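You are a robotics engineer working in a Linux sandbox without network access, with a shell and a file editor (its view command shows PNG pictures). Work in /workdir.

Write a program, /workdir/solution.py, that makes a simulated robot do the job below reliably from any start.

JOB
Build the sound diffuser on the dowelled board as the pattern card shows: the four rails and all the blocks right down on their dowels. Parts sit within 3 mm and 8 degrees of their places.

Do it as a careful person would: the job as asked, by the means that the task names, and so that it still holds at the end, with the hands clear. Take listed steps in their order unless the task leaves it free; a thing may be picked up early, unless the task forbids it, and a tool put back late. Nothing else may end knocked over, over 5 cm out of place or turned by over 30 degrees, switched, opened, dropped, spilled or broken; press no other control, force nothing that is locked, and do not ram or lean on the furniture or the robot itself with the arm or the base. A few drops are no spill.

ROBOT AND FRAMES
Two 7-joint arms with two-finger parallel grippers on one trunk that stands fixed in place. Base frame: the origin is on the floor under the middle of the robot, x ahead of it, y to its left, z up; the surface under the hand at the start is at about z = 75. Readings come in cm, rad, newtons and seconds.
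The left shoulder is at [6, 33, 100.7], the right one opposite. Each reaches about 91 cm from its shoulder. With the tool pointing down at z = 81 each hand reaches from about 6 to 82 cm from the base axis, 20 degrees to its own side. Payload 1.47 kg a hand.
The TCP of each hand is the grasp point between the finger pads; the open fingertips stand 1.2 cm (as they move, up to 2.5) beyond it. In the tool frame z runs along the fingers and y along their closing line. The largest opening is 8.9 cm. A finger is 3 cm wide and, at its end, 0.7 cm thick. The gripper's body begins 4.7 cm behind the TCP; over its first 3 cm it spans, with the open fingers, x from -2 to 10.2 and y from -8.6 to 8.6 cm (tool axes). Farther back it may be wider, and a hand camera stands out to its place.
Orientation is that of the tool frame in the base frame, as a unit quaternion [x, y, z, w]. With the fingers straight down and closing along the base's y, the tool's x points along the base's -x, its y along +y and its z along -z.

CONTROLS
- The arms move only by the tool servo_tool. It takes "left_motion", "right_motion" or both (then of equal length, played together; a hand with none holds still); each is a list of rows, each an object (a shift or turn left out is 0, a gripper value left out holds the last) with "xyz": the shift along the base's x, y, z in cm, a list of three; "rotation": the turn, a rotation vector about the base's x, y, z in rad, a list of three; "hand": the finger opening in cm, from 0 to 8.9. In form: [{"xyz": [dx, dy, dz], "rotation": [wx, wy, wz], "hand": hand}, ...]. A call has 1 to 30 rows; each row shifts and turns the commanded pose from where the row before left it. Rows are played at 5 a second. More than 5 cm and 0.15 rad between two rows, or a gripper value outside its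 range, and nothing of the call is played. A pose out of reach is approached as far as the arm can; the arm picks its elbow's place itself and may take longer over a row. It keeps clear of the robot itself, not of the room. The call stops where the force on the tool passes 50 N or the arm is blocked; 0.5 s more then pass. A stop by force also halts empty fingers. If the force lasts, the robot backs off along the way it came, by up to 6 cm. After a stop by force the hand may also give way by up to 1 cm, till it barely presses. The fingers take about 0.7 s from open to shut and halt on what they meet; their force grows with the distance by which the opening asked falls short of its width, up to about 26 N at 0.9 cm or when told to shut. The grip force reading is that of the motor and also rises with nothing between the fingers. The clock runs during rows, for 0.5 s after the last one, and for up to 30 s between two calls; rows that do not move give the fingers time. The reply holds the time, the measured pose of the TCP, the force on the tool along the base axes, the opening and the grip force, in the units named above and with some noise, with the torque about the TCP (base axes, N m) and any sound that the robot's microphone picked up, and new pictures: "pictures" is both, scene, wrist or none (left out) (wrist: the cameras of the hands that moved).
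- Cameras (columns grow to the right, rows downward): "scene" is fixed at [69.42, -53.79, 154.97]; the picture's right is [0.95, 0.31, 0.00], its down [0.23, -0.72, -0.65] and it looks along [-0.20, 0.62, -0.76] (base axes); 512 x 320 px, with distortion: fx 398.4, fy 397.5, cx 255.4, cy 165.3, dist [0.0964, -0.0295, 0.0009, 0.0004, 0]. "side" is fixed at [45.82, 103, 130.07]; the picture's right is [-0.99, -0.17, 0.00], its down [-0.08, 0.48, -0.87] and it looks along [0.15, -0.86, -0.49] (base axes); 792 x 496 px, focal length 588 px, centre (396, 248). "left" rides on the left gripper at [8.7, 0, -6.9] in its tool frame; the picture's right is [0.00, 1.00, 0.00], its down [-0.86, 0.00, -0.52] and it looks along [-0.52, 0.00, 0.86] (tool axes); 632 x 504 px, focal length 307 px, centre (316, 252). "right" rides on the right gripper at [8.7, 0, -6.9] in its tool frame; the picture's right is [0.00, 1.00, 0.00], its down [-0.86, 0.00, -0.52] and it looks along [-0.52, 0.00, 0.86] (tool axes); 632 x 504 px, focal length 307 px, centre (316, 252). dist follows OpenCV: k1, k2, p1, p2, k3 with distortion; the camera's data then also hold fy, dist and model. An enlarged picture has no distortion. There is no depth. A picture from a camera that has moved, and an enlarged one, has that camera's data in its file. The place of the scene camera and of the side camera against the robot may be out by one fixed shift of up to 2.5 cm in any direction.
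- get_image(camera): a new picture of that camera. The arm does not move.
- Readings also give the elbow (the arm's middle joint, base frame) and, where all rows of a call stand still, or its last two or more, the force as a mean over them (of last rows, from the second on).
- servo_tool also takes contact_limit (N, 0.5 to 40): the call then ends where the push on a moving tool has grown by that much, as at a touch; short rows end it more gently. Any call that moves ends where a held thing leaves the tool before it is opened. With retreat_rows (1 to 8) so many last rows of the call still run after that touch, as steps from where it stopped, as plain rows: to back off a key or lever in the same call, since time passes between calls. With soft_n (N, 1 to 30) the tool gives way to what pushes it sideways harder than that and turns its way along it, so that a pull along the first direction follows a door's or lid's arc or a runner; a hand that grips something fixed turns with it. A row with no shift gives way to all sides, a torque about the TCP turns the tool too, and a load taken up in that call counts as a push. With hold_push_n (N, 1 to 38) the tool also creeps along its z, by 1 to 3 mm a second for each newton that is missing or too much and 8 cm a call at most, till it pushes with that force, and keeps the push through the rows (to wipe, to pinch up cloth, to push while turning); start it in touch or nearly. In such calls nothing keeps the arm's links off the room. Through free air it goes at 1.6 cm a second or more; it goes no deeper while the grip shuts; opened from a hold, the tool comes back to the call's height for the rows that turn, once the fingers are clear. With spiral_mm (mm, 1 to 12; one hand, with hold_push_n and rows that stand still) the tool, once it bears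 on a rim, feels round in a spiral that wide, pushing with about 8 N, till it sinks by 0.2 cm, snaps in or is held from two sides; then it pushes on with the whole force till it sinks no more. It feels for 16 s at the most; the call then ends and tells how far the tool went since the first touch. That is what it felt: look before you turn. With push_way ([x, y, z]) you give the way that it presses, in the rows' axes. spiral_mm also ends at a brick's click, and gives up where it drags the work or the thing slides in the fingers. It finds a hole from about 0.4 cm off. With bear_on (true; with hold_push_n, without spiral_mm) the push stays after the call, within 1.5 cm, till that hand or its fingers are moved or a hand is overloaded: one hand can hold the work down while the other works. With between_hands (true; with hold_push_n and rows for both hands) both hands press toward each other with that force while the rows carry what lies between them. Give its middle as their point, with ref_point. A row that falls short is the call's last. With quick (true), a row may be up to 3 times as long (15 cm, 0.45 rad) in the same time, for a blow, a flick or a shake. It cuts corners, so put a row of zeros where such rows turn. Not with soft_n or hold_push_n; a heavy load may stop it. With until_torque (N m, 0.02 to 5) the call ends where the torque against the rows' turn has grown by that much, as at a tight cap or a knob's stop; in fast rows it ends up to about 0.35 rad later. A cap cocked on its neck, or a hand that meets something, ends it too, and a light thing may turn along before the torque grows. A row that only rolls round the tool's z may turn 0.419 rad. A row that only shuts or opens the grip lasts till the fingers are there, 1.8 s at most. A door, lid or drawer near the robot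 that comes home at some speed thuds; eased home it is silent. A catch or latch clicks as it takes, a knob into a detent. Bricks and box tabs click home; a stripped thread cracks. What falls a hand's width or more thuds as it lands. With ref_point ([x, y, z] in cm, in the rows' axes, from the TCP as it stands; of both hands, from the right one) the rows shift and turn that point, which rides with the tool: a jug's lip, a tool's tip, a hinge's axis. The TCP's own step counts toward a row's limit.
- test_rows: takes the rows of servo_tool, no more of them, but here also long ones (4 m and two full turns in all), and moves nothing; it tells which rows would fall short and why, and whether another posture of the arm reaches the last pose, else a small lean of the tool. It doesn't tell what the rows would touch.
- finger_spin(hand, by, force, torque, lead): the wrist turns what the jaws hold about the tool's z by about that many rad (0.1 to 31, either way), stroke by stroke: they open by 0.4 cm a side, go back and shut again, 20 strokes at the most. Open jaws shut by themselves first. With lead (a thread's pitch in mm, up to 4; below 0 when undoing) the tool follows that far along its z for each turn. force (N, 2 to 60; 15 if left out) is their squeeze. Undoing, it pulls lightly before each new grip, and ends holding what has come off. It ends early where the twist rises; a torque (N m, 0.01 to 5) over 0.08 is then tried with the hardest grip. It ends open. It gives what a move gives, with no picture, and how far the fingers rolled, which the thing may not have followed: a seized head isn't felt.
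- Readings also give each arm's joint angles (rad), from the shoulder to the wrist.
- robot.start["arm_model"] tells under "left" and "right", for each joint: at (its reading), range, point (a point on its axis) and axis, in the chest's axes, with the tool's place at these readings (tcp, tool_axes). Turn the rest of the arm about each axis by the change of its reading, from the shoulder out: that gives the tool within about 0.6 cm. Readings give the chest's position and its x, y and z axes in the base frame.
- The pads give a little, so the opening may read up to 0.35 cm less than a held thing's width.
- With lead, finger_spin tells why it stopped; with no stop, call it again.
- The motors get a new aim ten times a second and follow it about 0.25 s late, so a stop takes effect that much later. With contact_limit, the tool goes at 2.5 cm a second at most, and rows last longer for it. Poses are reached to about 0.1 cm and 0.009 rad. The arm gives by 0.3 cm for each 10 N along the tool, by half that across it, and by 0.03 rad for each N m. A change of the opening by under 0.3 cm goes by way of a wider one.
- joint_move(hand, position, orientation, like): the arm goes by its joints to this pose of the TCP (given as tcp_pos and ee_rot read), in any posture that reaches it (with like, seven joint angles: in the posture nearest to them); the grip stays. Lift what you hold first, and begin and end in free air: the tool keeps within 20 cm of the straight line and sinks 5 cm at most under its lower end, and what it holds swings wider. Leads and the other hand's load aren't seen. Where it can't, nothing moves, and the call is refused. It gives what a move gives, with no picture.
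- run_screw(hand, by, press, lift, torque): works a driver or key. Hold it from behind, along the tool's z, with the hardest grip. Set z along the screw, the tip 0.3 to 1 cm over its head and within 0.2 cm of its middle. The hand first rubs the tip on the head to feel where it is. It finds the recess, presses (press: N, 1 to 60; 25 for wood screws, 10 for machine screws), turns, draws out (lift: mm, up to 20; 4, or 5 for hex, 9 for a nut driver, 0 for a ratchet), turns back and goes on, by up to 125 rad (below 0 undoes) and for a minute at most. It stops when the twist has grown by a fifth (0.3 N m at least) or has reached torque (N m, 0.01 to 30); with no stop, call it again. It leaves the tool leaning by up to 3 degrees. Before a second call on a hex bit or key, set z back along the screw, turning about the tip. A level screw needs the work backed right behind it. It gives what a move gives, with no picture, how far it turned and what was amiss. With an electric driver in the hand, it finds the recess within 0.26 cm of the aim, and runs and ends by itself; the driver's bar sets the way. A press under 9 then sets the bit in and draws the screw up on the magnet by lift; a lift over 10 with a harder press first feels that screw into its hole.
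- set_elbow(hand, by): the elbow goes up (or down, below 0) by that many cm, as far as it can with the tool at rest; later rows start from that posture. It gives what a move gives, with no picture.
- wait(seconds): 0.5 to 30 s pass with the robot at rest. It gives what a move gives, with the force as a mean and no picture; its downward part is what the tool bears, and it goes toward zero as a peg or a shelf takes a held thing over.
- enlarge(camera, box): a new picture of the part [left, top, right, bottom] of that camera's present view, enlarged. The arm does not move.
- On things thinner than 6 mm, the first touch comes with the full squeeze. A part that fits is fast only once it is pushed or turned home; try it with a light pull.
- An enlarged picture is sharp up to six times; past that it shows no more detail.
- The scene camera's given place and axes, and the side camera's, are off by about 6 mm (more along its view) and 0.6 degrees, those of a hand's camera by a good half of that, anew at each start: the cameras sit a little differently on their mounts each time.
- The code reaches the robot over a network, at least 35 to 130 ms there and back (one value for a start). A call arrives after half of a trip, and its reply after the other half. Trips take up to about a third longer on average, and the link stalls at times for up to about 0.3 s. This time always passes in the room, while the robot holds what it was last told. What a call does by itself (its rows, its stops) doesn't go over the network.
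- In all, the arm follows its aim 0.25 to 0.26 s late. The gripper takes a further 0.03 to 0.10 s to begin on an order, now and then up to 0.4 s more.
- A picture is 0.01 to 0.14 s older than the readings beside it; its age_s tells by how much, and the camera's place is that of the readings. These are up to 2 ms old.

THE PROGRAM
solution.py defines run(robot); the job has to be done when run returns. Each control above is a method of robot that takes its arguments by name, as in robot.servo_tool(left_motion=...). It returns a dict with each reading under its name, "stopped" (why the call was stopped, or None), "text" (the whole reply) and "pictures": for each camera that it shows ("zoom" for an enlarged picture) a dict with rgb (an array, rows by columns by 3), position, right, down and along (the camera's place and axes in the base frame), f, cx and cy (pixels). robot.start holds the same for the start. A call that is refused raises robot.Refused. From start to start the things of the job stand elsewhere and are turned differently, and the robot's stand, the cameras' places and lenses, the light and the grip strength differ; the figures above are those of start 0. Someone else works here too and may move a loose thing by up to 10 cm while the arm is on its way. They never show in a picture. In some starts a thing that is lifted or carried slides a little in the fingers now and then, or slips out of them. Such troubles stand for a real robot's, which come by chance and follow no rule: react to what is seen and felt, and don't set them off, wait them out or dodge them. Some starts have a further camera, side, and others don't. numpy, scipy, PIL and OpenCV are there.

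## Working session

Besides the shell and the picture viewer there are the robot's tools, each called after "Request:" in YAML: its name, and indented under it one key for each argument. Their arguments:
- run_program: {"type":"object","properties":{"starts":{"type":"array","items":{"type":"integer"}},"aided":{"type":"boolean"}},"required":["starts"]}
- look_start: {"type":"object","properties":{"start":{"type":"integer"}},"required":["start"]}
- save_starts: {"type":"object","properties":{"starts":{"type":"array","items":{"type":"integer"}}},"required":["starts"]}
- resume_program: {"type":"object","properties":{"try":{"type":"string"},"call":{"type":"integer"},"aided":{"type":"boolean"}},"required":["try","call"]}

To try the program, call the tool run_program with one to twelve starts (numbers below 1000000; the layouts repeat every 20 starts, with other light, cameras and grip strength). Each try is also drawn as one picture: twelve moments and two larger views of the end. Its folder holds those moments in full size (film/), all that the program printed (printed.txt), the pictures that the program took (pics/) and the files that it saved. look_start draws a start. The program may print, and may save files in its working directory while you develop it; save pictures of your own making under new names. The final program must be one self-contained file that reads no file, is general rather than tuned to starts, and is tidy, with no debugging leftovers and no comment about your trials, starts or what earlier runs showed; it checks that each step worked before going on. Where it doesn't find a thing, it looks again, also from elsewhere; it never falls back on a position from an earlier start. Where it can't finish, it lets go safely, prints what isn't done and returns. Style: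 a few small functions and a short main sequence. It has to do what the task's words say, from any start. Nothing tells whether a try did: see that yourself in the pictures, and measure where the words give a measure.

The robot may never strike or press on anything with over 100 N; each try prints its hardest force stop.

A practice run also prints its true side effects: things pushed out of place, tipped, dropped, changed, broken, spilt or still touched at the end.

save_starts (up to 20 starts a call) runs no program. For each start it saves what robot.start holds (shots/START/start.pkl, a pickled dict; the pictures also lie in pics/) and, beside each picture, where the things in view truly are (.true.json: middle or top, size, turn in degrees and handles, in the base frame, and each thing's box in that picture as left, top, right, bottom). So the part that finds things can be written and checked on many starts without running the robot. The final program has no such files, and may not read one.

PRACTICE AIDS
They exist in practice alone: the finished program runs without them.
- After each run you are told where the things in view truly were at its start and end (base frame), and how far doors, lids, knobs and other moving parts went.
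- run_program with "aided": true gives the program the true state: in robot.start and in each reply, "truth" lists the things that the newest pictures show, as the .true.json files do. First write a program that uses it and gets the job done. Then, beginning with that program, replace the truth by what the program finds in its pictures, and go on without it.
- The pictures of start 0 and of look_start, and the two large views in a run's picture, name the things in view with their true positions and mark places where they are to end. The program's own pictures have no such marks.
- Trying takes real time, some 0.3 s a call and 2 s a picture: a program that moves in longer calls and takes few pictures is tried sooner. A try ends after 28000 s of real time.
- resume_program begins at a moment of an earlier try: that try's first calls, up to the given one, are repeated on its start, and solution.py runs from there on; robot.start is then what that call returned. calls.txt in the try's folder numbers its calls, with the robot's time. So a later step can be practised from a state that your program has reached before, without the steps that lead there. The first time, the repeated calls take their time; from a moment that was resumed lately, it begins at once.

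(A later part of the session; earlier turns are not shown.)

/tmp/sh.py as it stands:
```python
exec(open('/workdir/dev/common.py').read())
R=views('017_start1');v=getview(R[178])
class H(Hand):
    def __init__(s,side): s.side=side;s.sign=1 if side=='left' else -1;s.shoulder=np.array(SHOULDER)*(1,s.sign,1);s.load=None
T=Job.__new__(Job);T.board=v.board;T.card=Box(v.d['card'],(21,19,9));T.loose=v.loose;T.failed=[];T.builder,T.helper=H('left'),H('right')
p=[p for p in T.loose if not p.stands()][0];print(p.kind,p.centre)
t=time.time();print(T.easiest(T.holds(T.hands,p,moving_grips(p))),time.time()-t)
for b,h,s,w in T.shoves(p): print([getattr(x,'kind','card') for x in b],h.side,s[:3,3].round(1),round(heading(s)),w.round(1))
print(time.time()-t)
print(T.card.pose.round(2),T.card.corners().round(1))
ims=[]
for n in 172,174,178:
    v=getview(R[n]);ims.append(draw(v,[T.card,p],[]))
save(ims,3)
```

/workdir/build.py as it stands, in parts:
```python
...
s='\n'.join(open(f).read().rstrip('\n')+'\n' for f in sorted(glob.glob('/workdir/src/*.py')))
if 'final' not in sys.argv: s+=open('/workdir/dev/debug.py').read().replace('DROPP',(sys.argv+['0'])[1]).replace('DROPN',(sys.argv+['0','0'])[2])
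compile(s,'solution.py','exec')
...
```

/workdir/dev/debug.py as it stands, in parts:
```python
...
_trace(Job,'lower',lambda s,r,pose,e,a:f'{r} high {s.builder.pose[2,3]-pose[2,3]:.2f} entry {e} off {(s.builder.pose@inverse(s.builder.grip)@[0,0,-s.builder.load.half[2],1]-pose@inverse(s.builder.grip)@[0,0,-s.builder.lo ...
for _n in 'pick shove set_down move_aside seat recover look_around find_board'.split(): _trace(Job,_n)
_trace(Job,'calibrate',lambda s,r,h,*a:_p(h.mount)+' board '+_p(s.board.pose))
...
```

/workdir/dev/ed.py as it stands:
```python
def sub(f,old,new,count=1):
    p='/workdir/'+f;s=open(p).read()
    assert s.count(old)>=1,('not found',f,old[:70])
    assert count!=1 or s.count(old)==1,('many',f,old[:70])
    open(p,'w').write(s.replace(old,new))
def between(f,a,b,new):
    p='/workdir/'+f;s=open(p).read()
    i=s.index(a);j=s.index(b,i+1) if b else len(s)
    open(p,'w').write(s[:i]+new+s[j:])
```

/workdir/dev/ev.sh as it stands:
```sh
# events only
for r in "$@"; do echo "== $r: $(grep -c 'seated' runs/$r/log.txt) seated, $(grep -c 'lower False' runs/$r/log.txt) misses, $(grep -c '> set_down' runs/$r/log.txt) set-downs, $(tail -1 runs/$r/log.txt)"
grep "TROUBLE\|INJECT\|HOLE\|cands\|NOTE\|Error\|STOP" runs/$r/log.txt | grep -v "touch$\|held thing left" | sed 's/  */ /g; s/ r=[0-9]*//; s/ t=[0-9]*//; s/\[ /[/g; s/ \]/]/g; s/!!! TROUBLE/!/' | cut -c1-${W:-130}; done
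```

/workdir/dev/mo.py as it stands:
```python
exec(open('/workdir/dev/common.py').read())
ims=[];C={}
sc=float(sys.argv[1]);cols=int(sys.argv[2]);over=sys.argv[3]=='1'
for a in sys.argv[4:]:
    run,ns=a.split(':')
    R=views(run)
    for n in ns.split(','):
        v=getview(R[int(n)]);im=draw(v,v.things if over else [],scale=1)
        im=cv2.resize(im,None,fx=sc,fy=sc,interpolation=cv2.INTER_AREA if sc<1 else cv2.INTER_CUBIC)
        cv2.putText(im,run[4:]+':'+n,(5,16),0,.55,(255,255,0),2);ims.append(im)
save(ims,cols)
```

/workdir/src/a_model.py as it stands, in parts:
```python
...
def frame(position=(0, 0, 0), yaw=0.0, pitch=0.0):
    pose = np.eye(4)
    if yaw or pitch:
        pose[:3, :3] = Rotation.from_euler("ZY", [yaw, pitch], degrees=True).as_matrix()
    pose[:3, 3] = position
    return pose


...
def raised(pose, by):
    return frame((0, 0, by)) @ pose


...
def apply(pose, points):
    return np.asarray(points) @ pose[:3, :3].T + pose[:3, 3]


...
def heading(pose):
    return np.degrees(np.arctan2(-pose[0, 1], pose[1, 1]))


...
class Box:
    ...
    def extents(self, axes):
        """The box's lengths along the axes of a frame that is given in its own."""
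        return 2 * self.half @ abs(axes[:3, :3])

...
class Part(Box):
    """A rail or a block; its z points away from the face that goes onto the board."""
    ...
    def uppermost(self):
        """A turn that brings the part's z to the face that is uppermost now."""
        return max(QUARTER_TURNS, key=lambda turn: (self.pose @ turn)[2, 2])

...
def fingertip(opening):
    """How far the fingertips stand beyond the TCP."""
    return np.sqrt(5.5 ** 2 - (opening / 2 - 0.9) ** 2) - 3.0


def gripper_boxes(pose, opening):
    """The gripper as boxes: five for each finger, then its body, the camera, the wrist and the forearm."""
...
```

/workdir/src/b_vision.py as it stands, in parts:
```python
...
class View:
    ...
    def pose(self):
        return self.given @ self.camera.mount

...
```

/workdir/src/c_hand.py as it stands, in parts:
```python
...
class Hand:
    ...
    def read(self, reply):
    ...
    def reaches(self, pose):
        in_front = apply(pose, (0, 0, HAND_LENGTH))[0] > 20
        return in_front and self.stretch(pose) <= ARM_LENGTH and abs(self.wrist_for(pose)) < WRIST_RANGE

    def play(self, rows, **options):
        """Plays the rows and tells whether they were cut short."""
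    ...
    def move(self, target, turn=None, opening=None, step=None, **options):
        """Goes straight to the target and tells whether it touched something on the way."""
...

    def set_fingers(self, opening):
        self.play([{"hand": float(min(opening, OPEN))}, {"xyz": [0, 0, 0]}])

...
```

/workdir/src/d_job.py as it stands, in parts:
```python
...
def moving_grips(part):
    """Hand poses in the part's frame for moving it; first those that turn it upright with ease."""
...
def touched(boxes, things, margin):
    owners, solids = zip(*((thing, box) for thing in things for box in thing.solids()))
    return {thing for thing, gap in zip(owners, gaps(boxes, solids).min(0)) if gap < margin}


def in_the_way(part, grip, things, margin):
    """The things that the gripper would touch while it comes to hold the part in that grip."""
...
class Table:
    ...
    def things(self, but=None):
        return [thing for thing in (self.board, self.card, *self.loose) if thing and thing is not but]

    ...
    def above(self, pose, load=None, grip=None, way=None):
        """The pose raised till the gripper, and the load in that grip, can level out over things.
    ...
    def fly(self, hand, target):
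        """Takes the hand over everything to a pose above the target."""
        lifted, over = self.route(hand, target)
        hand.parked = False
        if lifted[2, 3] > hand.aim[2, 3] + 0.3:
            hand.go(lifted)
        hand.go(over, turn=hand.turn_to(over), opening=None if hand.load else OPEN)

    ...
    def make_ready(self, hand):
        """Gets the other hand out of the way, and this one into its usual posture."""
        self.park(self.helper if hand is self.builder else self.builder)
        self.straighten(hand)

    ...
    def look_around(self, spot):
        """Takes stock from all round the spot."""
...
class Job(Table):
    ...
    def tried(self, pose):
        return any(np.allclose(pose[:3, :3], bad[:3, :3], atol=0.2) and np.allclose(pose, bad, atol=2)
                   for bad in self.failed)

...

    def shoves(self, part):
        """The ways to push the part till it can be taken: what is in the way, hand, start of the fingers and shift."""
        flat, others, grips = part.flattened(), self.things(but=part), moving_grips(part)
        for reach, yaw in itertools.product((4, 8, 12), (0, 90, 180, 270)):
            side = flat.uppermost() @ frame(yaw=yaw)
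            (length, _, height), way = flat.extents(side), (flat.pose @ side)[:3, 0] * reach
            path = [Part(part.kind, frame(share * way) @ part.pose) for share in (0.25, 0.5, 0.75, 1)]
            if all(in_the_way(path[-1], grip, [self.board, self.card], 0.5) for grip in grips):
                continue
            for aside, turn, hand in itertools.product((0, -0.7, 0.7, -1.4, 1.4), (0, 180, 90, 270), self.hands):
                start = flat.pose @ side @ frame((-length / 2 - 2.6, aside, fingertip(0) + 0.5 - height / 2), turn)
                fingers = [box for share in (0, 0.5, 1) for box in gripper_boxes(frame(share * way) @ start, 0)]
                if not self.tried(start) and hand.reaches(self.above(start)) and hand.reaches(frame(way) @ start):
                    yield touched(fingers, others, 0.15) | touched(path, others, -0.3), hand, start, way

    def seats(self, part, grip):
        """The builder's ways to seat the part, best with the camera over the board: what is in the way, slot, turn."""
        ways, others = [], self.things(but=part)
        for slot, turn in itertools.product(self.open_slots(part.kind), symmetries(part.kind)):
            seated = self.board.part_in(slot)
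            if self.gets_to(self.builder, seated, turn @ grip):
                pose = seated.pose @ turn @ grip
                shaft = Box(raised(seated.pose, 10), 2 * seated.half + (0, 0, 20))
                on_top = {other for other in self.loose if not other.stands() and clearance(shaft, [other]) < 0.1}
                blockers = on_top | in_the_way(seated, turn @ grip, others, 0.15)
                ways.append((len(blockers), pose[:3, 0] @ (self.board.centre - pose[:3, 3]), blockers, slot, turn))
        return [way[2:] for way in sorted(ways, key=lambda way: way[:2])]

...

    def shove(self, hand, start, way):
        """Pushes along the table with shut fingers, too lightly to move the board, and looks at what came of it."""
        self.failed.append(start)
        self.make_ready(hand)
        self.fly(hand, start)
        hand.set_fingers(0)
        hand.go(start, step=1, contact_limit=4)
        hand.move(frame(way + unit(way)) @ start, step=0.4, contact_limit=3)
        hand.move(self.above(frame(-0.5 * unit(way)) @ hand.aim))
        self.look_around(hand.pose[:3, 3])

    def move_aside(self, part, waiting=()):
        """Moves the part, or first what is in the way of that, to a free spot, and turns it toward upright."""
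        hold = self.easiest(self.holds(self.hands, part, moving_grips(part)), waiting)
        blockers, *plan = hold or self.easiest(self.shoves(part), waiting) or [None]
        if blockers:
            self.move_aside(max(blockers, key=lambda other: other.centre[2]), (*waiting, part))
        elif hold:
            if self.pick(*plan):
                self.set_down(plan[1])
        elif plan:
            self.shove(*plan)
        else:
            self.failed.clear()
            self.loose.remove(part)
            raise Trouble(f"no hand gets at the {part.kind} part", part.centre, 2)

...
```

```bash
cd /workdir && cat > /tmp/e2.py <<'E'
exec(open('/workdir/dev/ed.py').read())
A,B,C,D='src/a_model.py','src/b_vision.py','src/c_hand.py','src/d_job.py'
between(D,'    def shoves(self, part):','    def seats(','''    def drags(self, part):
        """The ways to drag the part till it can be taken: what is in the way, hand, its first pose and the shift."""
        others, grips, turn = self.things(but=part), moving_grips(part), part.uppermost()
        top, yaw = apply(part.pose @ turn, part.extents(turn) * (0, 0, 0.5)), heading(part.pose @ turn)
        for reach, bearing in itertools.product((2.5, 5, 9), range(0, 360, 45)):
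            way = apply(frame(yaw=yaw + bearing), (reach, 0, 0))
            path = [Part(part.kind, frame(share * way) @ part.pose) for share in (0.25, 0.5, 0.75, 1)]
            if all(in_the_way(path[-1], grip, [self.board, self.card], 0.8) for grip in grips):
                continue
            for quarter, hand in itertools.product((0, 90, 180, 270), self.hands):
                start = frame(top + (0, 0, fingertip(0)), yaw + quarter)
                fingers = [box for share in (0, 0.5, 1) for box in gripper_boxes(frame(share * way) @ start, 0)]
                if not self.tried(start) and hand.reaches(self.above(start)) and hand.reaches(frame(way) @ start):
                    yield touched(fingers, others, 0.1) | touched(path, others, -0.3), hand, start, way

''')
between(D,'    def shove(self','    def move_aside','''    def drag(self, hand, start, way):
        """Slides a part along under the tips of the shut fingers, and looks at what came of it."""
        self.failed.append(start)
        self.make_ready(hand)
        self.fly(hand, start)
        hand.set_fingers(0)
        if hand.move(raised(start, 1), contact_limit=4) or hand.move(raised(start, -1), step=0.2, contact_limit=2):
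            hand.stroke(way)
        hand.move(self.above(hand.aim))
        self.look_around(hand.pose[:3, 3])

''')
sub(D,'self.shoves(part)','self.drags(part)');sub(D,'self.shove(*plan)','self.drag(*plan)')
sub(C,'''    def set_fingers(''','''    def stroke(self, way):
        """Moves along while pressing down lightly."""
        self.play([{"xyz": [0, 0, 0]}] * 5 + [{"xyz": (way / 25).tolist()}] * 25, hold_push_n=4)
        self.aim = self.pose

    def set_fingers(''')
sub('dev/debug.py',"'pick shove ","'pick drag ")
E
python3 /tmp/e2.py; sed -i 's/T.shoves/T.drags/' /tmp/sh.py; python3 /tmp/sh.py | grep -v "board\|card" | head -5; python3 build.py
```

```text
rail [51.207 34.511 75.8  ]
None 0.07713747024536133
[] left [51.2 34.5 79. ] 170 [0.4 2.5 0. ]
[] left [51.2 34.5 79. ] 170 [0.9 4.9 0. ]
[] left [51.2 34.5 79. ] 170 [-2.9  4.1  0. ]
1551 lines
```

Request:
run_program:
  starts: [27,33,24,25]

```text
start 27: the program ran to its end; ended at 1684 s after 730 calls; force stops 0; side effects: none; picture: runs/019_start27/film.png
truly, at the start (base frame, cm): dowelled board middle [45.1, 11.4, 76.7], turned -91.0 degrees; edge rail middle [50.6, 34.4, 76.3], turned 2.0 degrees; edge rail middle [43.4, 28.1, 76.3], turned 5.0 degrees; edge rail middle [46.0, -1.8, 76.3], turned 1.0 degrees; edge rail middle [43.1, -5.4, 76.3], turned -2.0 degrees; short diffuser block middle [44.1, 51.5, 77.5], turned -174.0 degrees; short diffuser block middle [30.2, 37.2, 77.5], turned -65.0 degrees; short diffuser block middle [29.5, -1.0, 77.5], turned -82.0 degrees; short diffuser block middle [36.8, -12.2, 77.5], turned -66.0 degrees; middle diffuser block middle [36.6, 46.5, 78.8], turned -77.0 degrees; middle diffuser block middle [41.8, 40.2, 78.8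], turned -81.0 degrees; middle diffuser block middle [43.5, -10.9, 78.8], turned -85.0 degrees; middle diffuser block middle [40.3, -23.3, 78.8], turned -99.0 degrees; long diffuser block middle [51.0, 49.9, 80.0], turned 166.0 degrees; long diffuser block middle [49.2, 40.4, 80.0], turned -117.0 degrees; long diffuser block middle [52.1, -10.9, 80.0], turned -85.0 degrees
truly, at the end (base frame, cm): dowelled board middle [45.1, 11.4, 76.7], turned -91.0 degrees; edge rail middle [45.8, 1.9, 78.1], turned 179.0 degrees; edge rail middle [54.6, 12.1, 78.1], turned -91.0 degrees; edge rail middle [35.6, 10.8, 78.1], turned -91.0 degrees; edge rail middle [44.5, 20.9, 78.1], turned 179.0 degrees; short diffuser block middle [38.7, 13.7, 79.3], turned 179.0 degrees; short diffuser block middle [38.5, 5.1, 79.3], turned 89.0 degrees; short diffuser block middle [47.2, 9.2, 79.3], turned 179.0 degrees; short diffuser block middle [43.1, 17.9, 79.3], turned 0.0 degrees; middle diffuser block middle [38.8, 18.0, 80.5], turned -1.0 degrees; middle diffuser block middle [47.3, 13.5, 80.5], turned -91.0 degrees; middle diffuser block middle [42.9, 9.3, 80.5], turned 89.0 degrees; middle diffuser block middle [51.4, 4.9, 80.5], turned -177.0 degrees; long diffuser block middle [47.3, 17.8, 81.8], turned -91.0 degrees; long diffuser block middle [42.8, 5.0, 81.8], turned 89.0 degrees; long diffuser block middle [38.6, 9.4, 81.8], turned 89.0 degrees
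the orange part slipped out of the fingers
the orange part slipped out of the fingers
the teal part slipped out of the fingers
the brown part slipped out of the fingers
the brown part slipped out of the fingers
the brown part slipped out of the fingers
the brown part slipped out of the fingers
the brown part slipped out of the fingers
the brown part slipped out of the fingers
The diffuser is built.

start 33: the program ran to its end; ended at 1027 s after 518 calls; force stops 0; side effects: none; picture: runs/019_start33/film.png
truly, at the start (base frame, cm): dowelled board middle [52.1, 9.3, 76.7], turned -89.0 degrees; edge rail middle [51.9, 26.7, 76.3], turned 0.0 degrees; edge rail middle [51.6, 23.2, 76.3], turned 1.0 degrees; edge rail middle [45.4, -6.2, 76.3], turned 9.0 degrees; edge rail middle [51.8, -11.5, 76.3], turned 2.0 degrees; short diffuser block middle [39.7, 45.3, 77.5], turned -84.0 degrees; short diffuser block middle [37.4, 26.3, 77.5], turned -71.0 degrees; short diffuser block middle [35.0, -18.5, 77.5], turned -123.0 degrees; short diffuser block middle [36.5, -28.0, 77.5], turned -109.0 degrees; middle diffuser block middle [50.7, 41.1, 78.8], turned -89.0 degrees; middle diffuser block middle [46.3, 34.5, 78.8], turned -90.0 degrees; middle diffuser block middle [45.4, -17.4, 78.8], turned -88.0 degrees; middle diffuser block middle [45.6, -29.2, 78.8], turned -52.0 degrees; long diffuser block middle [57.2, 40.4, 80.0], turned -71.0 degrees; long diffuser block middle [54.4, 32.7, 80.0], turned -99.0 degrees; long diffuser block middle [54.6, -18.0, 80.0], turned 70.0 degrees
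truly, at the end (base frame, cm): dowelled board middle [52.1, 9.3, 76.7], turned -89.0 degrees; edge rail middle [51.1, 18.7, 78.1], turned 1.0 degrees; edge rail middle [53.1, -0.2, 78.1], turned -179.0 degrees; edge rail middle [42.7, 8.3, 78.1], turned -89.0 degrees; edge rail middle [61.6, 10.3, 78.1], turned 91.0 degrees; short diffuser block middle [45.6, 11.3, 79.3], turned 1.0 degrees; short diffuser block middle [54.3, 7.2, 79.3], turned -179.0 degrees; short diffuser block middle [49.8, 15.7, 79.3], turned -89.0 degrees; short diffuser block middle [45.8, 2.7, 79.3], turned 2.0 degrees; middle diffuser block middle [45.5, 15.6, 80.5], turned -89.0 degrees; middle diffuser block middle [54.2, 11.4, 80.5], turned -178.0 degrees; middle diffuser block middle [58.7, 3.0, 80.5], turned -179.0 degrees; middle diffuser block middle [50.0, 7.1, 80.5], turned 91.0 degrees; long diffuser block middle [45.7, 7.0, 81.8], turned 1.0 degrees; long diffuser block middle [54.1, 15.8, 81.8], turned -178.0 degrees; long diffuser block middle [58.5, 11.5, 81.8], turned -178.0 degrees
The diffuser is built.

start 24: the program ran to its end; ended at 946 s after 473 calls; force stops 0; side effects: none; picture: runs/019_start24/film.png
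truly, at the start (base frame, cm): dowelled board middle [50.0, 17.3, 76.7], turned -89.0 degrees; edge rail middle [51.0, 37.5, 76.3], turned -1.0 degrees; edge rail middle [49.6, 32.7, 76.3], turned 174.0 degrees; edge rail middle [55.5, 2.9, 76.3], turned 1.0 degrees; edge rail middle [51.9, -1.5, 76.3], turned 0.0 degrees; short diffuser block middle [38.9, 54.6, 77.5], turned -117.0 degrees; short diffuser block middle [36.5, 38.9, 77.5], turned -87.0 degrees; short diffuser block middle [35.5, -6.9, 77.5], turned -108.0 degrees; short diffuser block middle [36.8, -13.4, 77.5], turned -95.0 degrees; middle diffuser block middle [53.9, 58.4, 78.8], turned -179.0 degrees; middle diffuser block middle [45.4, 42.1, 78.8], turned -89.0 degrees; middle diffuser block middle [35.5, 1.1, 78.8], turned -60.0 degrees; middle diffuser block middle [45.8, -19.9, 78.8], turned -75.0 degrees; long diffuser block middle [54.6, 51.2, 80.0], turned -65.0 degrees; long diffuser block middle [54.0, 42.3, 80.0], turned -88.0 degrees; long diffuser block middle [53.5, -7.5, 80.0], turned -113.0 degrees
truly, at the end (base frame, cm): dowelled board middle [50.0, 17.3, 76.7], turned -89.0 degrees; edge rail middle [50.9, 7.8, 78.1], turned -179.0 degrees; edge rail middle [40.5, 16.3, 78.1], turned -89.0 degrees; edge rail middle [59.5, 18.2, 78.1], turned 91.0 degrees; edge rail middle [49.1, 26.7, 78.1], turned -179.0 degrees; short diffuser block middle [52.2, 15.1, 79.3], turned -180.0 degrees; short diffuser block middle [43.7, 10.7, 79.3], turned 91.0 degrees; short diffuser block middle [43.5, 19.3, 79.3], turned 0.0 degrees; short diffuser block middle [47.8, 23.7, 79.3], turned -89.0 degrees; middle diffuser block middle [47.9, 15.1, 80.5], turned -89.0 degrees; middle diffuser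 block middle [43.4, 23.6, 80.5], turned -90.0 degrees; middle diffuser block middle [52.1, 19.4, 80.5], turned 1.0 degrees; middle diffuser block middle [56.5, 10.9, 80.5], turned -179.0 degrees; long diffuser block middle [52.0, 23.7, 81.8], turned -89.0 degrees; long diffuser block middle [48.0, 10.8, 81.8], turned -180.0 degrees; long diffuser block middle [43.6, 15.0, 81.8], turned 1.0 degrees
The diffuser is built.

start 25: the program ran to its end; ended at 1410 s after 661 calls; force stops 0; side effects: none; picture: runs/019_start25/film.png
truly, at the start (base frame, cm): dowelled board middle [55.0, 23.9, 76.7], turned -84.0 degrees; edge rail middle [57.7, 42.7, 76.3], turned 0.0 degrees; edge rail middle [54.4, 38.5, 76.3], turned -5.0 degrees; edge rail middle [58.6, 7.3, 76.3], turned 0.0 degrees; edge rail middle [58.2, 3.1, 76.3], turned 0.0 degrees; short diffuser block middle [44.5, 56.9, 77.5], turned -67.0 degrees; short diffuser block middle [40.5, 41.7, 77.5], turned -84.0 degrees; short diffuser block middle [43.7, -7.2, 77.5], turned -84.0 degrees; short diffuser block middle [44.9, -21.4, 77.5], turned -49.0 degrees; middle diffuser block middle [51.3, 61.7, 78.8], turned -96.0 degrees; middle diffuser block middle [51.6, 48.5, 78.8], turned -98.0 degrees; middle diffuser block middle [52.9, -3.0, 78.8], turned -87.0 degrees; middle diffuser block middle [51.4, -10.6, 78.8], turned -84.0 degrees; long diffuser block middle [58.1, 57.2, 80.0], turned 16.0 degrees; long diffuser block middle [62.8, 48.9, 80.0], turned -118.0 degrees; long diffuser block middle [59.2, -2.0, 80.0], turned -92.0 degrees
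truly, at the end (base frame, cm): dowelled board middle [57.6, 11.4, 76.7], turned -89.0 degrees; edge rail middle [58.6, 2.0, 78.1], turned -179.0 degrees; edge rail middle [67.0, 12.5, 78.1], turned -89.0 degrees; edge rail middle [48.1, 10.5, 78.1], turned 91.0 degrees; edge rail middle [56.6, 20.9, 78.1], turned -179.0 degrees; short diffuser block middle [59.8, 9.3, 79.3], turned 91.0 degrees; short diffuser block middle [51.3, 4.8, 79.3], turned 91.0 degrees; short diffuser block middle [51.1, 13.4, 79.3], turned 91.0 degrees; short diffuser block middle [55.3, 17.9, 79.3], turned -2.0 degrees; middle diffuser block middle [55.5, 9.2, 80.5], turned 91.0 degrees; middle diffuser block middle [59.7, 13.6, 80.5], turned -89.0 degrees; middle diffuser block middle [51.0, 17.7, 80.5], turned 91.0 degrees; middle diffuser block middle [64.2, 5.1, 80.5], turned -178.0 degrees; long diffuser block middle [55.6, 4.9, 81.8], turned 91.0 degrees; long diffuser block middle [64.0, 13.7, 81.8], turned 91.0 degrees; long diffuser block middle [59.6, 17.9, 81.8], turned 2.0 degrees
the orange part did not stay in its place
the board was not where it had been
the cream part is not right down on its dowels
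the brown part slipped out of the fingers
The diffuser is built.
```

```bash
cd /workdir; W=150 bash dev/ev.sh 019_start27 019_start33 019_start24 019_start25
```

```text
== 019_start27: 20 seated, 0 misses, 15 set-downs, [730 t=1684 r=2460] end
[244] ! the orange part slipped out of the fingers [41.93 40.46 90.63]
[254] cands orange ['0.82[40.6 49.1 77.1][1. 0. 0.]', '0.82[40.6 49.1 77.1][1. 0. 0.]', '0.82[40.6 49.1 77.1][1. 0. 0.]']
[262] ! the orange part slipped out of the fingers [40.57 49.32 86.5]
[273] cands orange ['0.94[40.9 48.9 77.1][1. 0. 0.]', '0.93[40.9 48.9 77.1][1. 0. 0.]', '0.93[40.9 48.9 77.1][1. 0. 0.]']
[291] HOLE orange@[48. 32.3 77.06] [105.6 90. 0.]
[385] ! the teal part slipped out of the fingers [38.84 21.61 93.68]
[395] cands teal ['0.93[38.1 25.3 80.][0. 0. 1.]', '0.93[38.1 25.3 80.][0. 0. 1.]', '0.93[38.1 25.3 80.][0. 0. 1.]']
[453] ! the brown part slipped out of the fingers [67.86 38.68 95.02]
[463] cands brown ['0.95[58.9 36.6 77.1][1. 0. 0.]', '0.94[58.9 36.6 77.1][1. 0. 0.]', '0.94[58.9 36.6 77.1][1. 0. 0.]']
[521] ! the brown part slipped out of the fingers [60.59 -17.92 85.35]
[532] cands brown ['0.89[60.4 -17.5 81.2][0. 0. 1.]', '0.82[60.4 -17.5 81.2][0. 0. 1.]', '0.76[66.1 -0.7 81.2][0. 0. 1.]']
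[589] ! the brown part slipped out of the fingers [46.4 -8.08 93.31]
[600] cands brown ['0.93[57.9 -7.2 77.1][1. 0. 0.]', '0.93[57.9 -7.2 77.1][1. 0. 0.]', '0.93[57.9 -7.2 77.1][1. 0. 0.]']
[609] ! the brown part slipped out of the fingers [57.96 -7.06 88.61]
[621] cands brown ['0.94[58.2 -6.6 77.1][1. 0. 0.]', '0.94[58.2 -6.6 77.1][1. 0. 0.]', '0.94[58.2 -6.6 77.1][1. 0. 0.]']
[631] ! the brown part slipped out of the fingers [50.76 -11.09 92.46]
[643] cands brown ['0.93[53.4 -4.1 79.1][0.92 0.13 -0.37]', '0.93[53.4 -4.1 79.1][0.92 -0.13 0.37]', '0.93[53.4 -4.1 79.1][0.92 0.13 -0.37]']
[651] ! the brown part slipped out of the fingers [53.41 -3.58 90.19]
[663] cands brown ['0.87[52.1 -4. 79.2][0.92 -0.15 0.36]', '0.87[52.1 -4. 79.2][0.92 0.15 -0.36]', '0.87[52.1 -4. 79.2][0.92 -0.15 0.36]']
[682] HOLE brown@[42.26 -14.38 81.25] [22.2 0. 180.]
== 019_start33: 20 seated, 1 misses, 7 set-downs, [518 t=1027 r=1559] end
== 019_start24: 20 seated, 0 misses, 5 set-downs, [473 t=946 r=1420] end
== 019_start25: 21 seated, 4 misses, 12 set-downs, [661 t=1410 r=2191] end
[144] ! the orange part did not stay in its place [52.83 -2.91 78.75]
[155] cands orange ['0.88[61.4 -7.9 78.8][0. 0. -1.]', '0.88[51.4 -10.7 78.8][0. 0. 1.]', '0.88[61.4 -7.9 78.8][0. 0. 1.]']
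[224] ! the board was not where it had been
[270] ! the cream part is not right down on its dowels [51.47 4.83 80.13]
[280] cands cream ['0.89[51.2 4.8 79.1][-0.02 0.01 1.]', '0.88[51.2 4.8 79.1][-0.01 -0.02 1.]', '0.68[51.2 17.7 77.5][0. 0. 1.]']
[280] cands teal ['0.92[41.5 5.7 80.][0. 0. 1.]', '0.86[57.9 -12.8 80.][0. 0. 1.]', '0.82[60.9 -0.8 80.][0. 0. 1.]']
[323] ! the brown part slipped out of the fingers [69.88 -2.75 95.7]
[333] cands brown ['0.89[69.8 -2.6 81.2][0. 0. 1.]', '0.89[69.8 -2.6 81.2][0. 0. 1.]', '0.89[69.8 -2.6 81.2][0. 0. 1.]']
[367] HOLE orange@[59. 31.06 77.06] [51.1 0. -90.]
```

```bash
cd /workdir && cat > dev/span.sh <<'E'
grep -v "look left\|look right\|> take_stock${X}" runs/$1/log.txt | sed 's/  */ /g; s/ r=[0-9]*//; s/\[ /[/g; s/ \]/]/g' | awk -F'[][ ]' "(\$2>=$2 && \$2<=$3)" | sed 's/ t=[0-9]*//; s/ q \[.*st [0-9]*//' | cut -c1-${W:-160}
E
bash dev/span.sh 019_start25 128 157 | grep -v "108\.\]"; echo; X='\|  move ' bash dev/span.sh 019_start25 200 335
```

```text
[128] move l [53.23 33.22 92.72] [-173.9 0.6 0.] err [-0.23 0.06 -0.19] [0.01 -0.11 0.11] F [0. 0. -0.3] o 2.39 
[129] seated rail 0.90 dz -0.16
[129] > move_aside teal@[62.83 48.86 80.] [-27.6 0. 0.] 
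[129] > pick teal@[62.83 48.86 80.] [-27.6 0. 0.] left [0. 0. 4.2] [180. 0. 0.] 
[131] move l [62.83 48.86 93.2] [152.4 0. 0.] err [0.08 0.14 -0.07] [-0.14 -0.08 0.18] F [0.3 0.2 -0.1] o 8.91 
[132] fit teal 0.74 [62.85 48.97 80.] [-29.6 0. 0.] moved [-0.04 0.11 0.] [-2. 0. 0.]
[133] move l [62.85 48.98 88.7] [150.3 0. 0.] err [-0.1 -0.1 -0.07] [-0.14 -0.08 -0.19] F [-0.2 -0.5 0.5] o 5.28 6
[134] move l [62.85 48.98 84.2] [150.3 0. 0.] err [-0.15 -0.01 0.06] [-0.11 0.03 -0.19] F [0.3 0.2 -0.3] o 5.28 6
[135] > set_down left 
[136] place teal@[59.51 5.93 80.] [-29.9 0. 0.] hand [59.43 5.98 84.29] [150.1 0. 0.]
[137] move l [62.77 48.97 90.69] [150.3 0. 0.] err [-0.07 -0.17 -0.06] [-0.14 -0.08 -0.19] F [-0.3 -0.2 -0.4] o 4.14 
[138] move l [59.43 5.98 90.69] [150.1 0. 0.] err [0.06 0. -0.02] [-0.13 -0.06 0.] F [0.3 -0.4 -0.9] o 4.14 
[139] load 0.77 in hand [0.06 -0.05 -4.44] slid [0.16 -0.05 -0.15] [0.2 -0.8 -0.5]
[140] move l [59.48 5.87 85.64] [150.6 0.8 -0.2] err [-0.04 0.07 0.05] [0.18 0.14 -0.13] F [0.4 -0.2 -2.] o 4.14 6
[141] STOP stopped in row 9 (left hand): touch
[141] move l [59.48 5.87 83.64] [150.6 0.8 -0.2] err [0.09 -0.03 0.66] [0.18 0.14 -0.13] F [0.2 -0.4 0.] o 4.14 4
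[143] move l [59.57 5.84 92.73] [150.6 0.8 -0.2] err [0.06 0.11 0.06] [0.18 0.14 -0.13] F [0.4 0.5 0.8] o 5.35 
[144] fit orange 0.01 [52.71 -2.94 78.75] [1.6 0. 0.] moved [-0.12 -0.02 0.] [-0.6 0. 0.]
[144] !!! TROUBLE the orange part did not stay in its place [52.83 -2.91 78.75]
[144] > recover ([52.83 -2.91 78.75]) 
[144] > look_around [52.83 -2.91 78.75] 
[155] cands orange ['0.88[61.4 -7.9 78.8][0. 0. -1.]', '0.88[51.4 -10.7 78.8][0. 0. 1.]', '0.88[61.4 -7.9 78.8][0. 0. 1.]']
[155] < take_stock orange[61.4 -7.9 78.8][0. 0. -1.][0, 0, 0, 0, 0]
[155] > pick rail@[57.63 42.42 76.3] [-0.1 0. 0.] left [4. -0. 1.8] [180. 0. 0.] 

[200] > seat slot cream [-6.5 2.2] [0. 0. 0.] [180. 0. 0.] 
[203] fit board 0.72 [55.05 23.89 75.9] [5.8 0. 0.] moved [0.01 0.09 0.] [-0.3 0. 0.]
[203] load 0.84 in hand [0.15 -0.1 -1.7] slid [0.14 -0.1 -0.15] [0. -1.2 -0.2]
[205] fit board 0.67 [55.05 23.87 75.9] [5.7 0. 0.] moved [-0. -0.02 0.] [-0. 0. 0.]
[205] load 0.79 in hand [0.13 -0.09 -1.66] slid [-0.02 0.01 0.05] [-0. -0. 0.1]
[205] > lower [48.49 25.29 80.96] [-174.2 1.6 -0.] 5.00 [0.13 -0.11 0.] 
[210] < lower True high -0.11 entry 5.0 off [-0.03 0.] turn [-0.1 0.5 -0.1] aside [0.13 -0.11]
[213] seated cream 0.89 dz -0.29
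[213] > pick cream@[44.58 56.96 77.5] [24.1 0. 0.] left [0. 0. 1.5] [180. 0. 0.] 
[216] fit cream 0.90 [44.59 56.97 77.5] [24.1 0. 0.] moved [0.01 0.01 0.] [0.1 0. 0.]
[219] > seat slot cream [2.2 -2.2] [0. 0. 0.] [90. 0. 0.] 
[222] fit board 0.06 [55.04 23.91 75.9] [5.1 0. 0.] moved [0. 0.04 0.] [-0.6 0. 0.]
[222] > find_board 
[224] !!! TROUBLE the board was not where it had been
[224] > recover () 
[224] > set_down left 
[225] place cream@[54.55 31.01 77.5] [0.5 0. 0.] hand [54.66 31.01 79.08] [-179.5 0.2 -0.]
[227] load 0.82 in hand [0.27 -0.07 -4.67] slid [0.16 -0.07 -3.09] [0.2 2.5 0.]
[229] STOP stopped in row 9 (left hand): touch
[232] > pick cream@[54.63 31.06 77.5] [1.2 0. 0.] left [0. 0. 1.5] [90. 0. 0.] 
[235] fit cream 0.95 [54.59 30.95 77.5] [1.3 0. 0.] moved [-0.05 -0.11 0.] [0.1 0. 0.]
[238] > seat slot cream [2.2 -2.2] [0. 0. 0.] [180. 0. 0.] 
[241] fit board 0.55 [57.54 11.55 75.9] [1.1 0. 0.] moved [-0.01 0.05 0.] [0.1 0. 0.]
[241] load 0.83 in hand [-0.09 -0.06 -1.66] slid [-0.11 -0.06 -0.15] [0.1 -0.8 -0.3]
[243] fit board 0.49 [57.54 11.56 75.9] [0.9 0. 0.] moved [-0.01 0.01 0.] [-0.2 0. 0.]
[243] load 0.84 in hand [-0.08 -0.07 -1.62] slid [0.02 -0.01 0.04] [0.1 -0.4 0.3]
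[243] > lower [59.81 9.33 80.92] [-89. 1.4 -0.2] 1.70 [0. 0. 0.] 
[248] < lower True high -0.10 entry 1.7 off [0.03 -0.] turn [0.1 -0. 0.2] aside [0. 0.]
[251] seated cream 0.88 dz -0.16
[251] > pick cream@[40.61 41.71 77.5] [7.3 0. 0.] left [0. 0. 2.8] [90. 0. 0.] 
[254] fit cream 0.79 [40.53 41.61 77.5] [5.8 0. 0.] moved [-0.09 -0.1 0.] [-1.5 0. 0.]
[257] > seat slot cream [-6.5 -6.5] [0. 0. 0.] [90. 0. 0.] 
[260] fit board 0.71 [57.67 11.46 75.9] [1. 0. 0.] moved [0.14 -0.11 0.] [0.1 0. 0.]
[260] load 0.84 in hand [0.17 -0.1 -3.42] slid [0.1 -0.1 -0.74] [0.5 2.1 -0.]
[262] fit board 0.49 [57.72 11.44 75.9] [1.4 0. 0.] moved [0.05 -0.02 0.] [0.4 0. 0.]
[262] load 0.85 in hand [0.11 -0.1 -3.4] slid [-0.07 -0. 0.02] [-0.1 -3. -0.2]
[262] > lower [51.44 4.69 82.7] [-178.4 1.4 -0.4] 2.60 [0.12 0.12 0.] 
[267] < lower True high -0.06 entry 2.6 off [-0.16 0.12] turn [0.7 0.4 0.5] aside [0.12 0.12]
[270] seated cream 0.60 dz 0.83
[270] !!! TROUBLE the cream part is not right down on its dowels [51.47 4.83 80.13]
[270] > recover ([51.47 4.83 80.13]) 
[270] > look_around [51.47 4.83 80.13] 
[280] cands cream ['0.89[51.2 4.8 79.1][-0.02 0.01 1.]', '0.88[51.2 4.8 79.1][-0.01 -0.02 1.]', '0.68[51.2 17.7 77.5][0. 0. 1.]']
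[280] cands teal ['0.92[41.5 5.7 80.][0. 0. 1.]', '0.86[57.9 -12.8 80.][0. 0. 1.]', '0.82[60.9 -0.8 80.][0. 0. 1.]']
[280] < take_stock orange[61.3 -7.9 78.8][0. 0. -1.] cream[51.2 4.8 79.1][-0.02 0.01 1.][0, 0, 0, 0, 0]
[280] > move_aside cream@[51.21 4.83 79.1] [91.9 1.3 0.8] 
[280] > pick cream@[51.21 4.83 79.1] [91.9 1.3 0.8] left [0. 0. 3.] [180. 0. 0.] 
[283] fit cream 0.83 [51.21 4.88 79.1] [91.6 1.3 0.8] moved [0.06 0. 0.] [-0.3 -0. 0.]
[286] > set_down left 
[287] place cream@[54.56 30.95 77.5] [91.3 0. 0.] hand [54.56 31.01 80.48] [-88.7 0.1 0.]
[290] load 0.88 in hand [0.08 -0.03 -2.98] slid [0.02 -0.03 -0.] [1.3 -0.9 -0.1]
[292] STOP stopped in row 9 (left hand): touch
[295] > pick cream@[54.59 31.19 77.5] [91.3 0. 0.] left [0. 0. 2.8] [0. 0. 0.] 
[298] fit cream 0.79 [54.6 31. 77.5] [91.2 0. 0.] moved [-0.19 -0.01 0.] [-0.1 0. 0.]
[301] > seat slot cream [-6.5 -6.5] [0. 0. 0.] [180. 0. 0.] 
[304] fit board 0.67 [57.68 11.46 75.9] [1.2 0. 0.] moved [0.12 -0. 0.] [0.1 0. 0.]
[304] load 0.85 in hand [0.05 -0.06 -3.03] slid [0.08 -0.06 -0.19] [0.2 1. -0.]
[306] fit board 0.57 [57.71 11.48 75.9] [1.3 0. 0.] moved [0.02 0.02 0.] [0.1 0. 0.]
[306] load 0.88 in hand [0.03 -0.12 -3.02] slid [-0.02 -0.06 0.] [0.6 -0.3 0.2]
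[306] > lower [51.44 4.7 82.32] [-178.9 -0.4 -0.8] 2.60 [0.12 0.12 0.] 
[311] < lower True high -0.16 entry 2.6 off [-0.07 0.04] turn [-0.4 -0.4 -0.3] aside [0.12 0.12]
[314] seated cream 0.80 dz -0.23
[314] > move_aside orange@[61.26 -7.79 78.75] [94.3 0. 180.] 
[314] > move_aside brown@[69.67 -2.69 81.25] [-24.4 0. 0.] (orange@[61.26 -7.79 78.75] [94.3 0. 180.]) 
[314] > pick brown@[69.67 -2.69 81.25] [-24.4 0. 0.] right [0. -0.31 5.41] [90. -15. 0.] 
[318] fit brown 0.73 [69.93 -2.73 81.25] [-21.1 0. 0.] moved [0.25 0.07 0.] [3.3 0. 0.]
[321] > set_down right 
[322] place brown@[53.21 -3.52 81.25] [-21. 0. 0.] hand [53.09 -3.82 86.59] [69. -14.8 -0.]
[323] STOP stopped in row 9 (right hand): the held thing left the tool; the commanded pose is now the measured one
[323] !!! TROUBLE the brown part slipped out of the fingers [69.88 -2.75 95.7]
[323] > recover ([69.88 -2.75 95.7]) 
[323] > look_around [69.88 -2.75 95.7] 
[333] cands brown ['0.89[69.8 -2.6 81.2][0. 0. 1.]', '0.89[69.8 -2.6 81.2][0. 0. 1.]', '0.89[69.8 -2.6 81.2][0. 0. 1.]']
[333] < take_stock orange[61.4 -7.9 78.8][0. 0. -1.][0, 0, 0, 0, 0]
[333] > move_aside orange@[61.4 -7.93 78.75] [95.5 0. 180.] 
[333] > move_aside teal@[58.01 -12.84 80.] [-27.1 0. 0.] (orange@[61.4 -7.93 78.75] [95.5 0. 180.]) 
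[333] > pick teal@[58.01 -12.84 80.] [-27.1 0. 0.] right [0. 0. 4.2] [90. 0. 0.] 
```

```bash
cd /workdir && bash dev/span.sh 019_start25 216 229; grep -B3 "lower False" runs/019_start25/log.txt runs/019_start33/log.txt -h | grep "lower F\|> lower" | cut -c1-150; python3 dev/mo.py 1 2 1 019_start25:222,227,243,262
```

```text
[216] fit cream 0.90 [44.59 56.97 77.5] [24.1 0. 0.] moved [0.01 0.01 0.] [0.1 0. 0.]
[217] move l [44.59 56.97 83.5] [-155.8 0. 0.] err [0.07 0.01 0.09] [0.16 -0.2 0.44] F [0. -0.2 -0.6] o 5.35 6
[218] move l [44.59 56.97 79.] [-155.8 0. 0.] err [0.08 0.05 0.05] [0.16 -0.2 0.44] F [0.8 -1.1 -0.2] o 5.35 6
[219] > seat slot cream [2.2 -2.2] [0. 0. 0.] [90. 0. 0.] 
[220] move l [44.63 57. 88.59] [-155.8 0. 0.] err [0.11 -0.07 0.02] [0.16 -0.2 0.33] F [-0.2 0.1 -0.3] o 4.12 
[221] move l [57.4 22.05 88.59] [-84.3 0.2 -0.] err [-0.05 -0.01 -0.1] [0.72 0.18 0.42] F [-0.9 2.8 0.3] o 4.12 
[222] fit board 0.06 [55.04 23.91 75.9] [5.1 0. 0.] moved [0. 0.04 0.] [-0.6 0. 0.]
[222] > find_board 
[223] move l [49.05 23.87 106.] [180. 16. 0.] err [-0.03 -0.07 -0.12] [0.28 -0.21 0.5] F [0.1 -0.4 -0.7] o 4.12 
[224] !!! TROUBLE the board was not where it had been
[224] > recover () 
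[224] > set_down left 
[225] place cream@[54.55 31.01 77.5] [0.5 0. 0.] hand [54.66 31.01 79.08] [-179.5 0.2 -0.]
[226] move l [54.66 31.01 86.02] [-179.5 0.2 -0.] err [-0.05 -0.15 -0.13] [-0.11 -0.55 0.3] F [0.4 -0.5 0.2] o 4.12 
[227] load 0.82 in hand [0.27 -0.07 -4.67] slid [0.16 -0.07 -3.09] [0.2 2.5 0.]
[228] move l [55.01 30.92 83.36] [-179.5 -2.3 -0.2] err [0.1 -0.03 -0.08] [0.16 -0.44 0.42] F [0.5 -0.2 -0.2] o 4.12 6
[229] STOP stopped in row 9 (left hand): touch
[229] move l [55.01 30.92 81.36] [-179.5 -2.3 -0.2] err [0.02 0.08 0.67] [0.16 -0.44 0.42] F [0.4 0.2 0.6] o 4.12 4
[98 t=223 r=372] < lower False high 1.37 entry 2.6 off [ 0.03 -0.08] turn [-0.6  0.5 -0.4] aside [-0.13  0.11]
[105 t=234 r=396] < lower False high 1.34 entry 2.6 off [ 0.07 -0.03] turn [0.3 0.6 0.2] aside [-0.13  0.11]
[112 t=245 r=417] < lower False high 1.34 entry 2.6 off [-0.01  0.07] turn [-0.4  0.5  0. ] aside [-0.13  0.11]
[119 t=256 r=440] < lower False high 1.37 entry 2.6 off [ 0.02 -0.01] turn [-0.1  0.7 -0.2] aside [-0.13  0.11]
[420 t=831 r=1271] < lower False high 7.05 entry 10.0 off [ 0.09 -0.1 ] turn [ 0.1 -0.2  0. ] aside [0. 0.]
```

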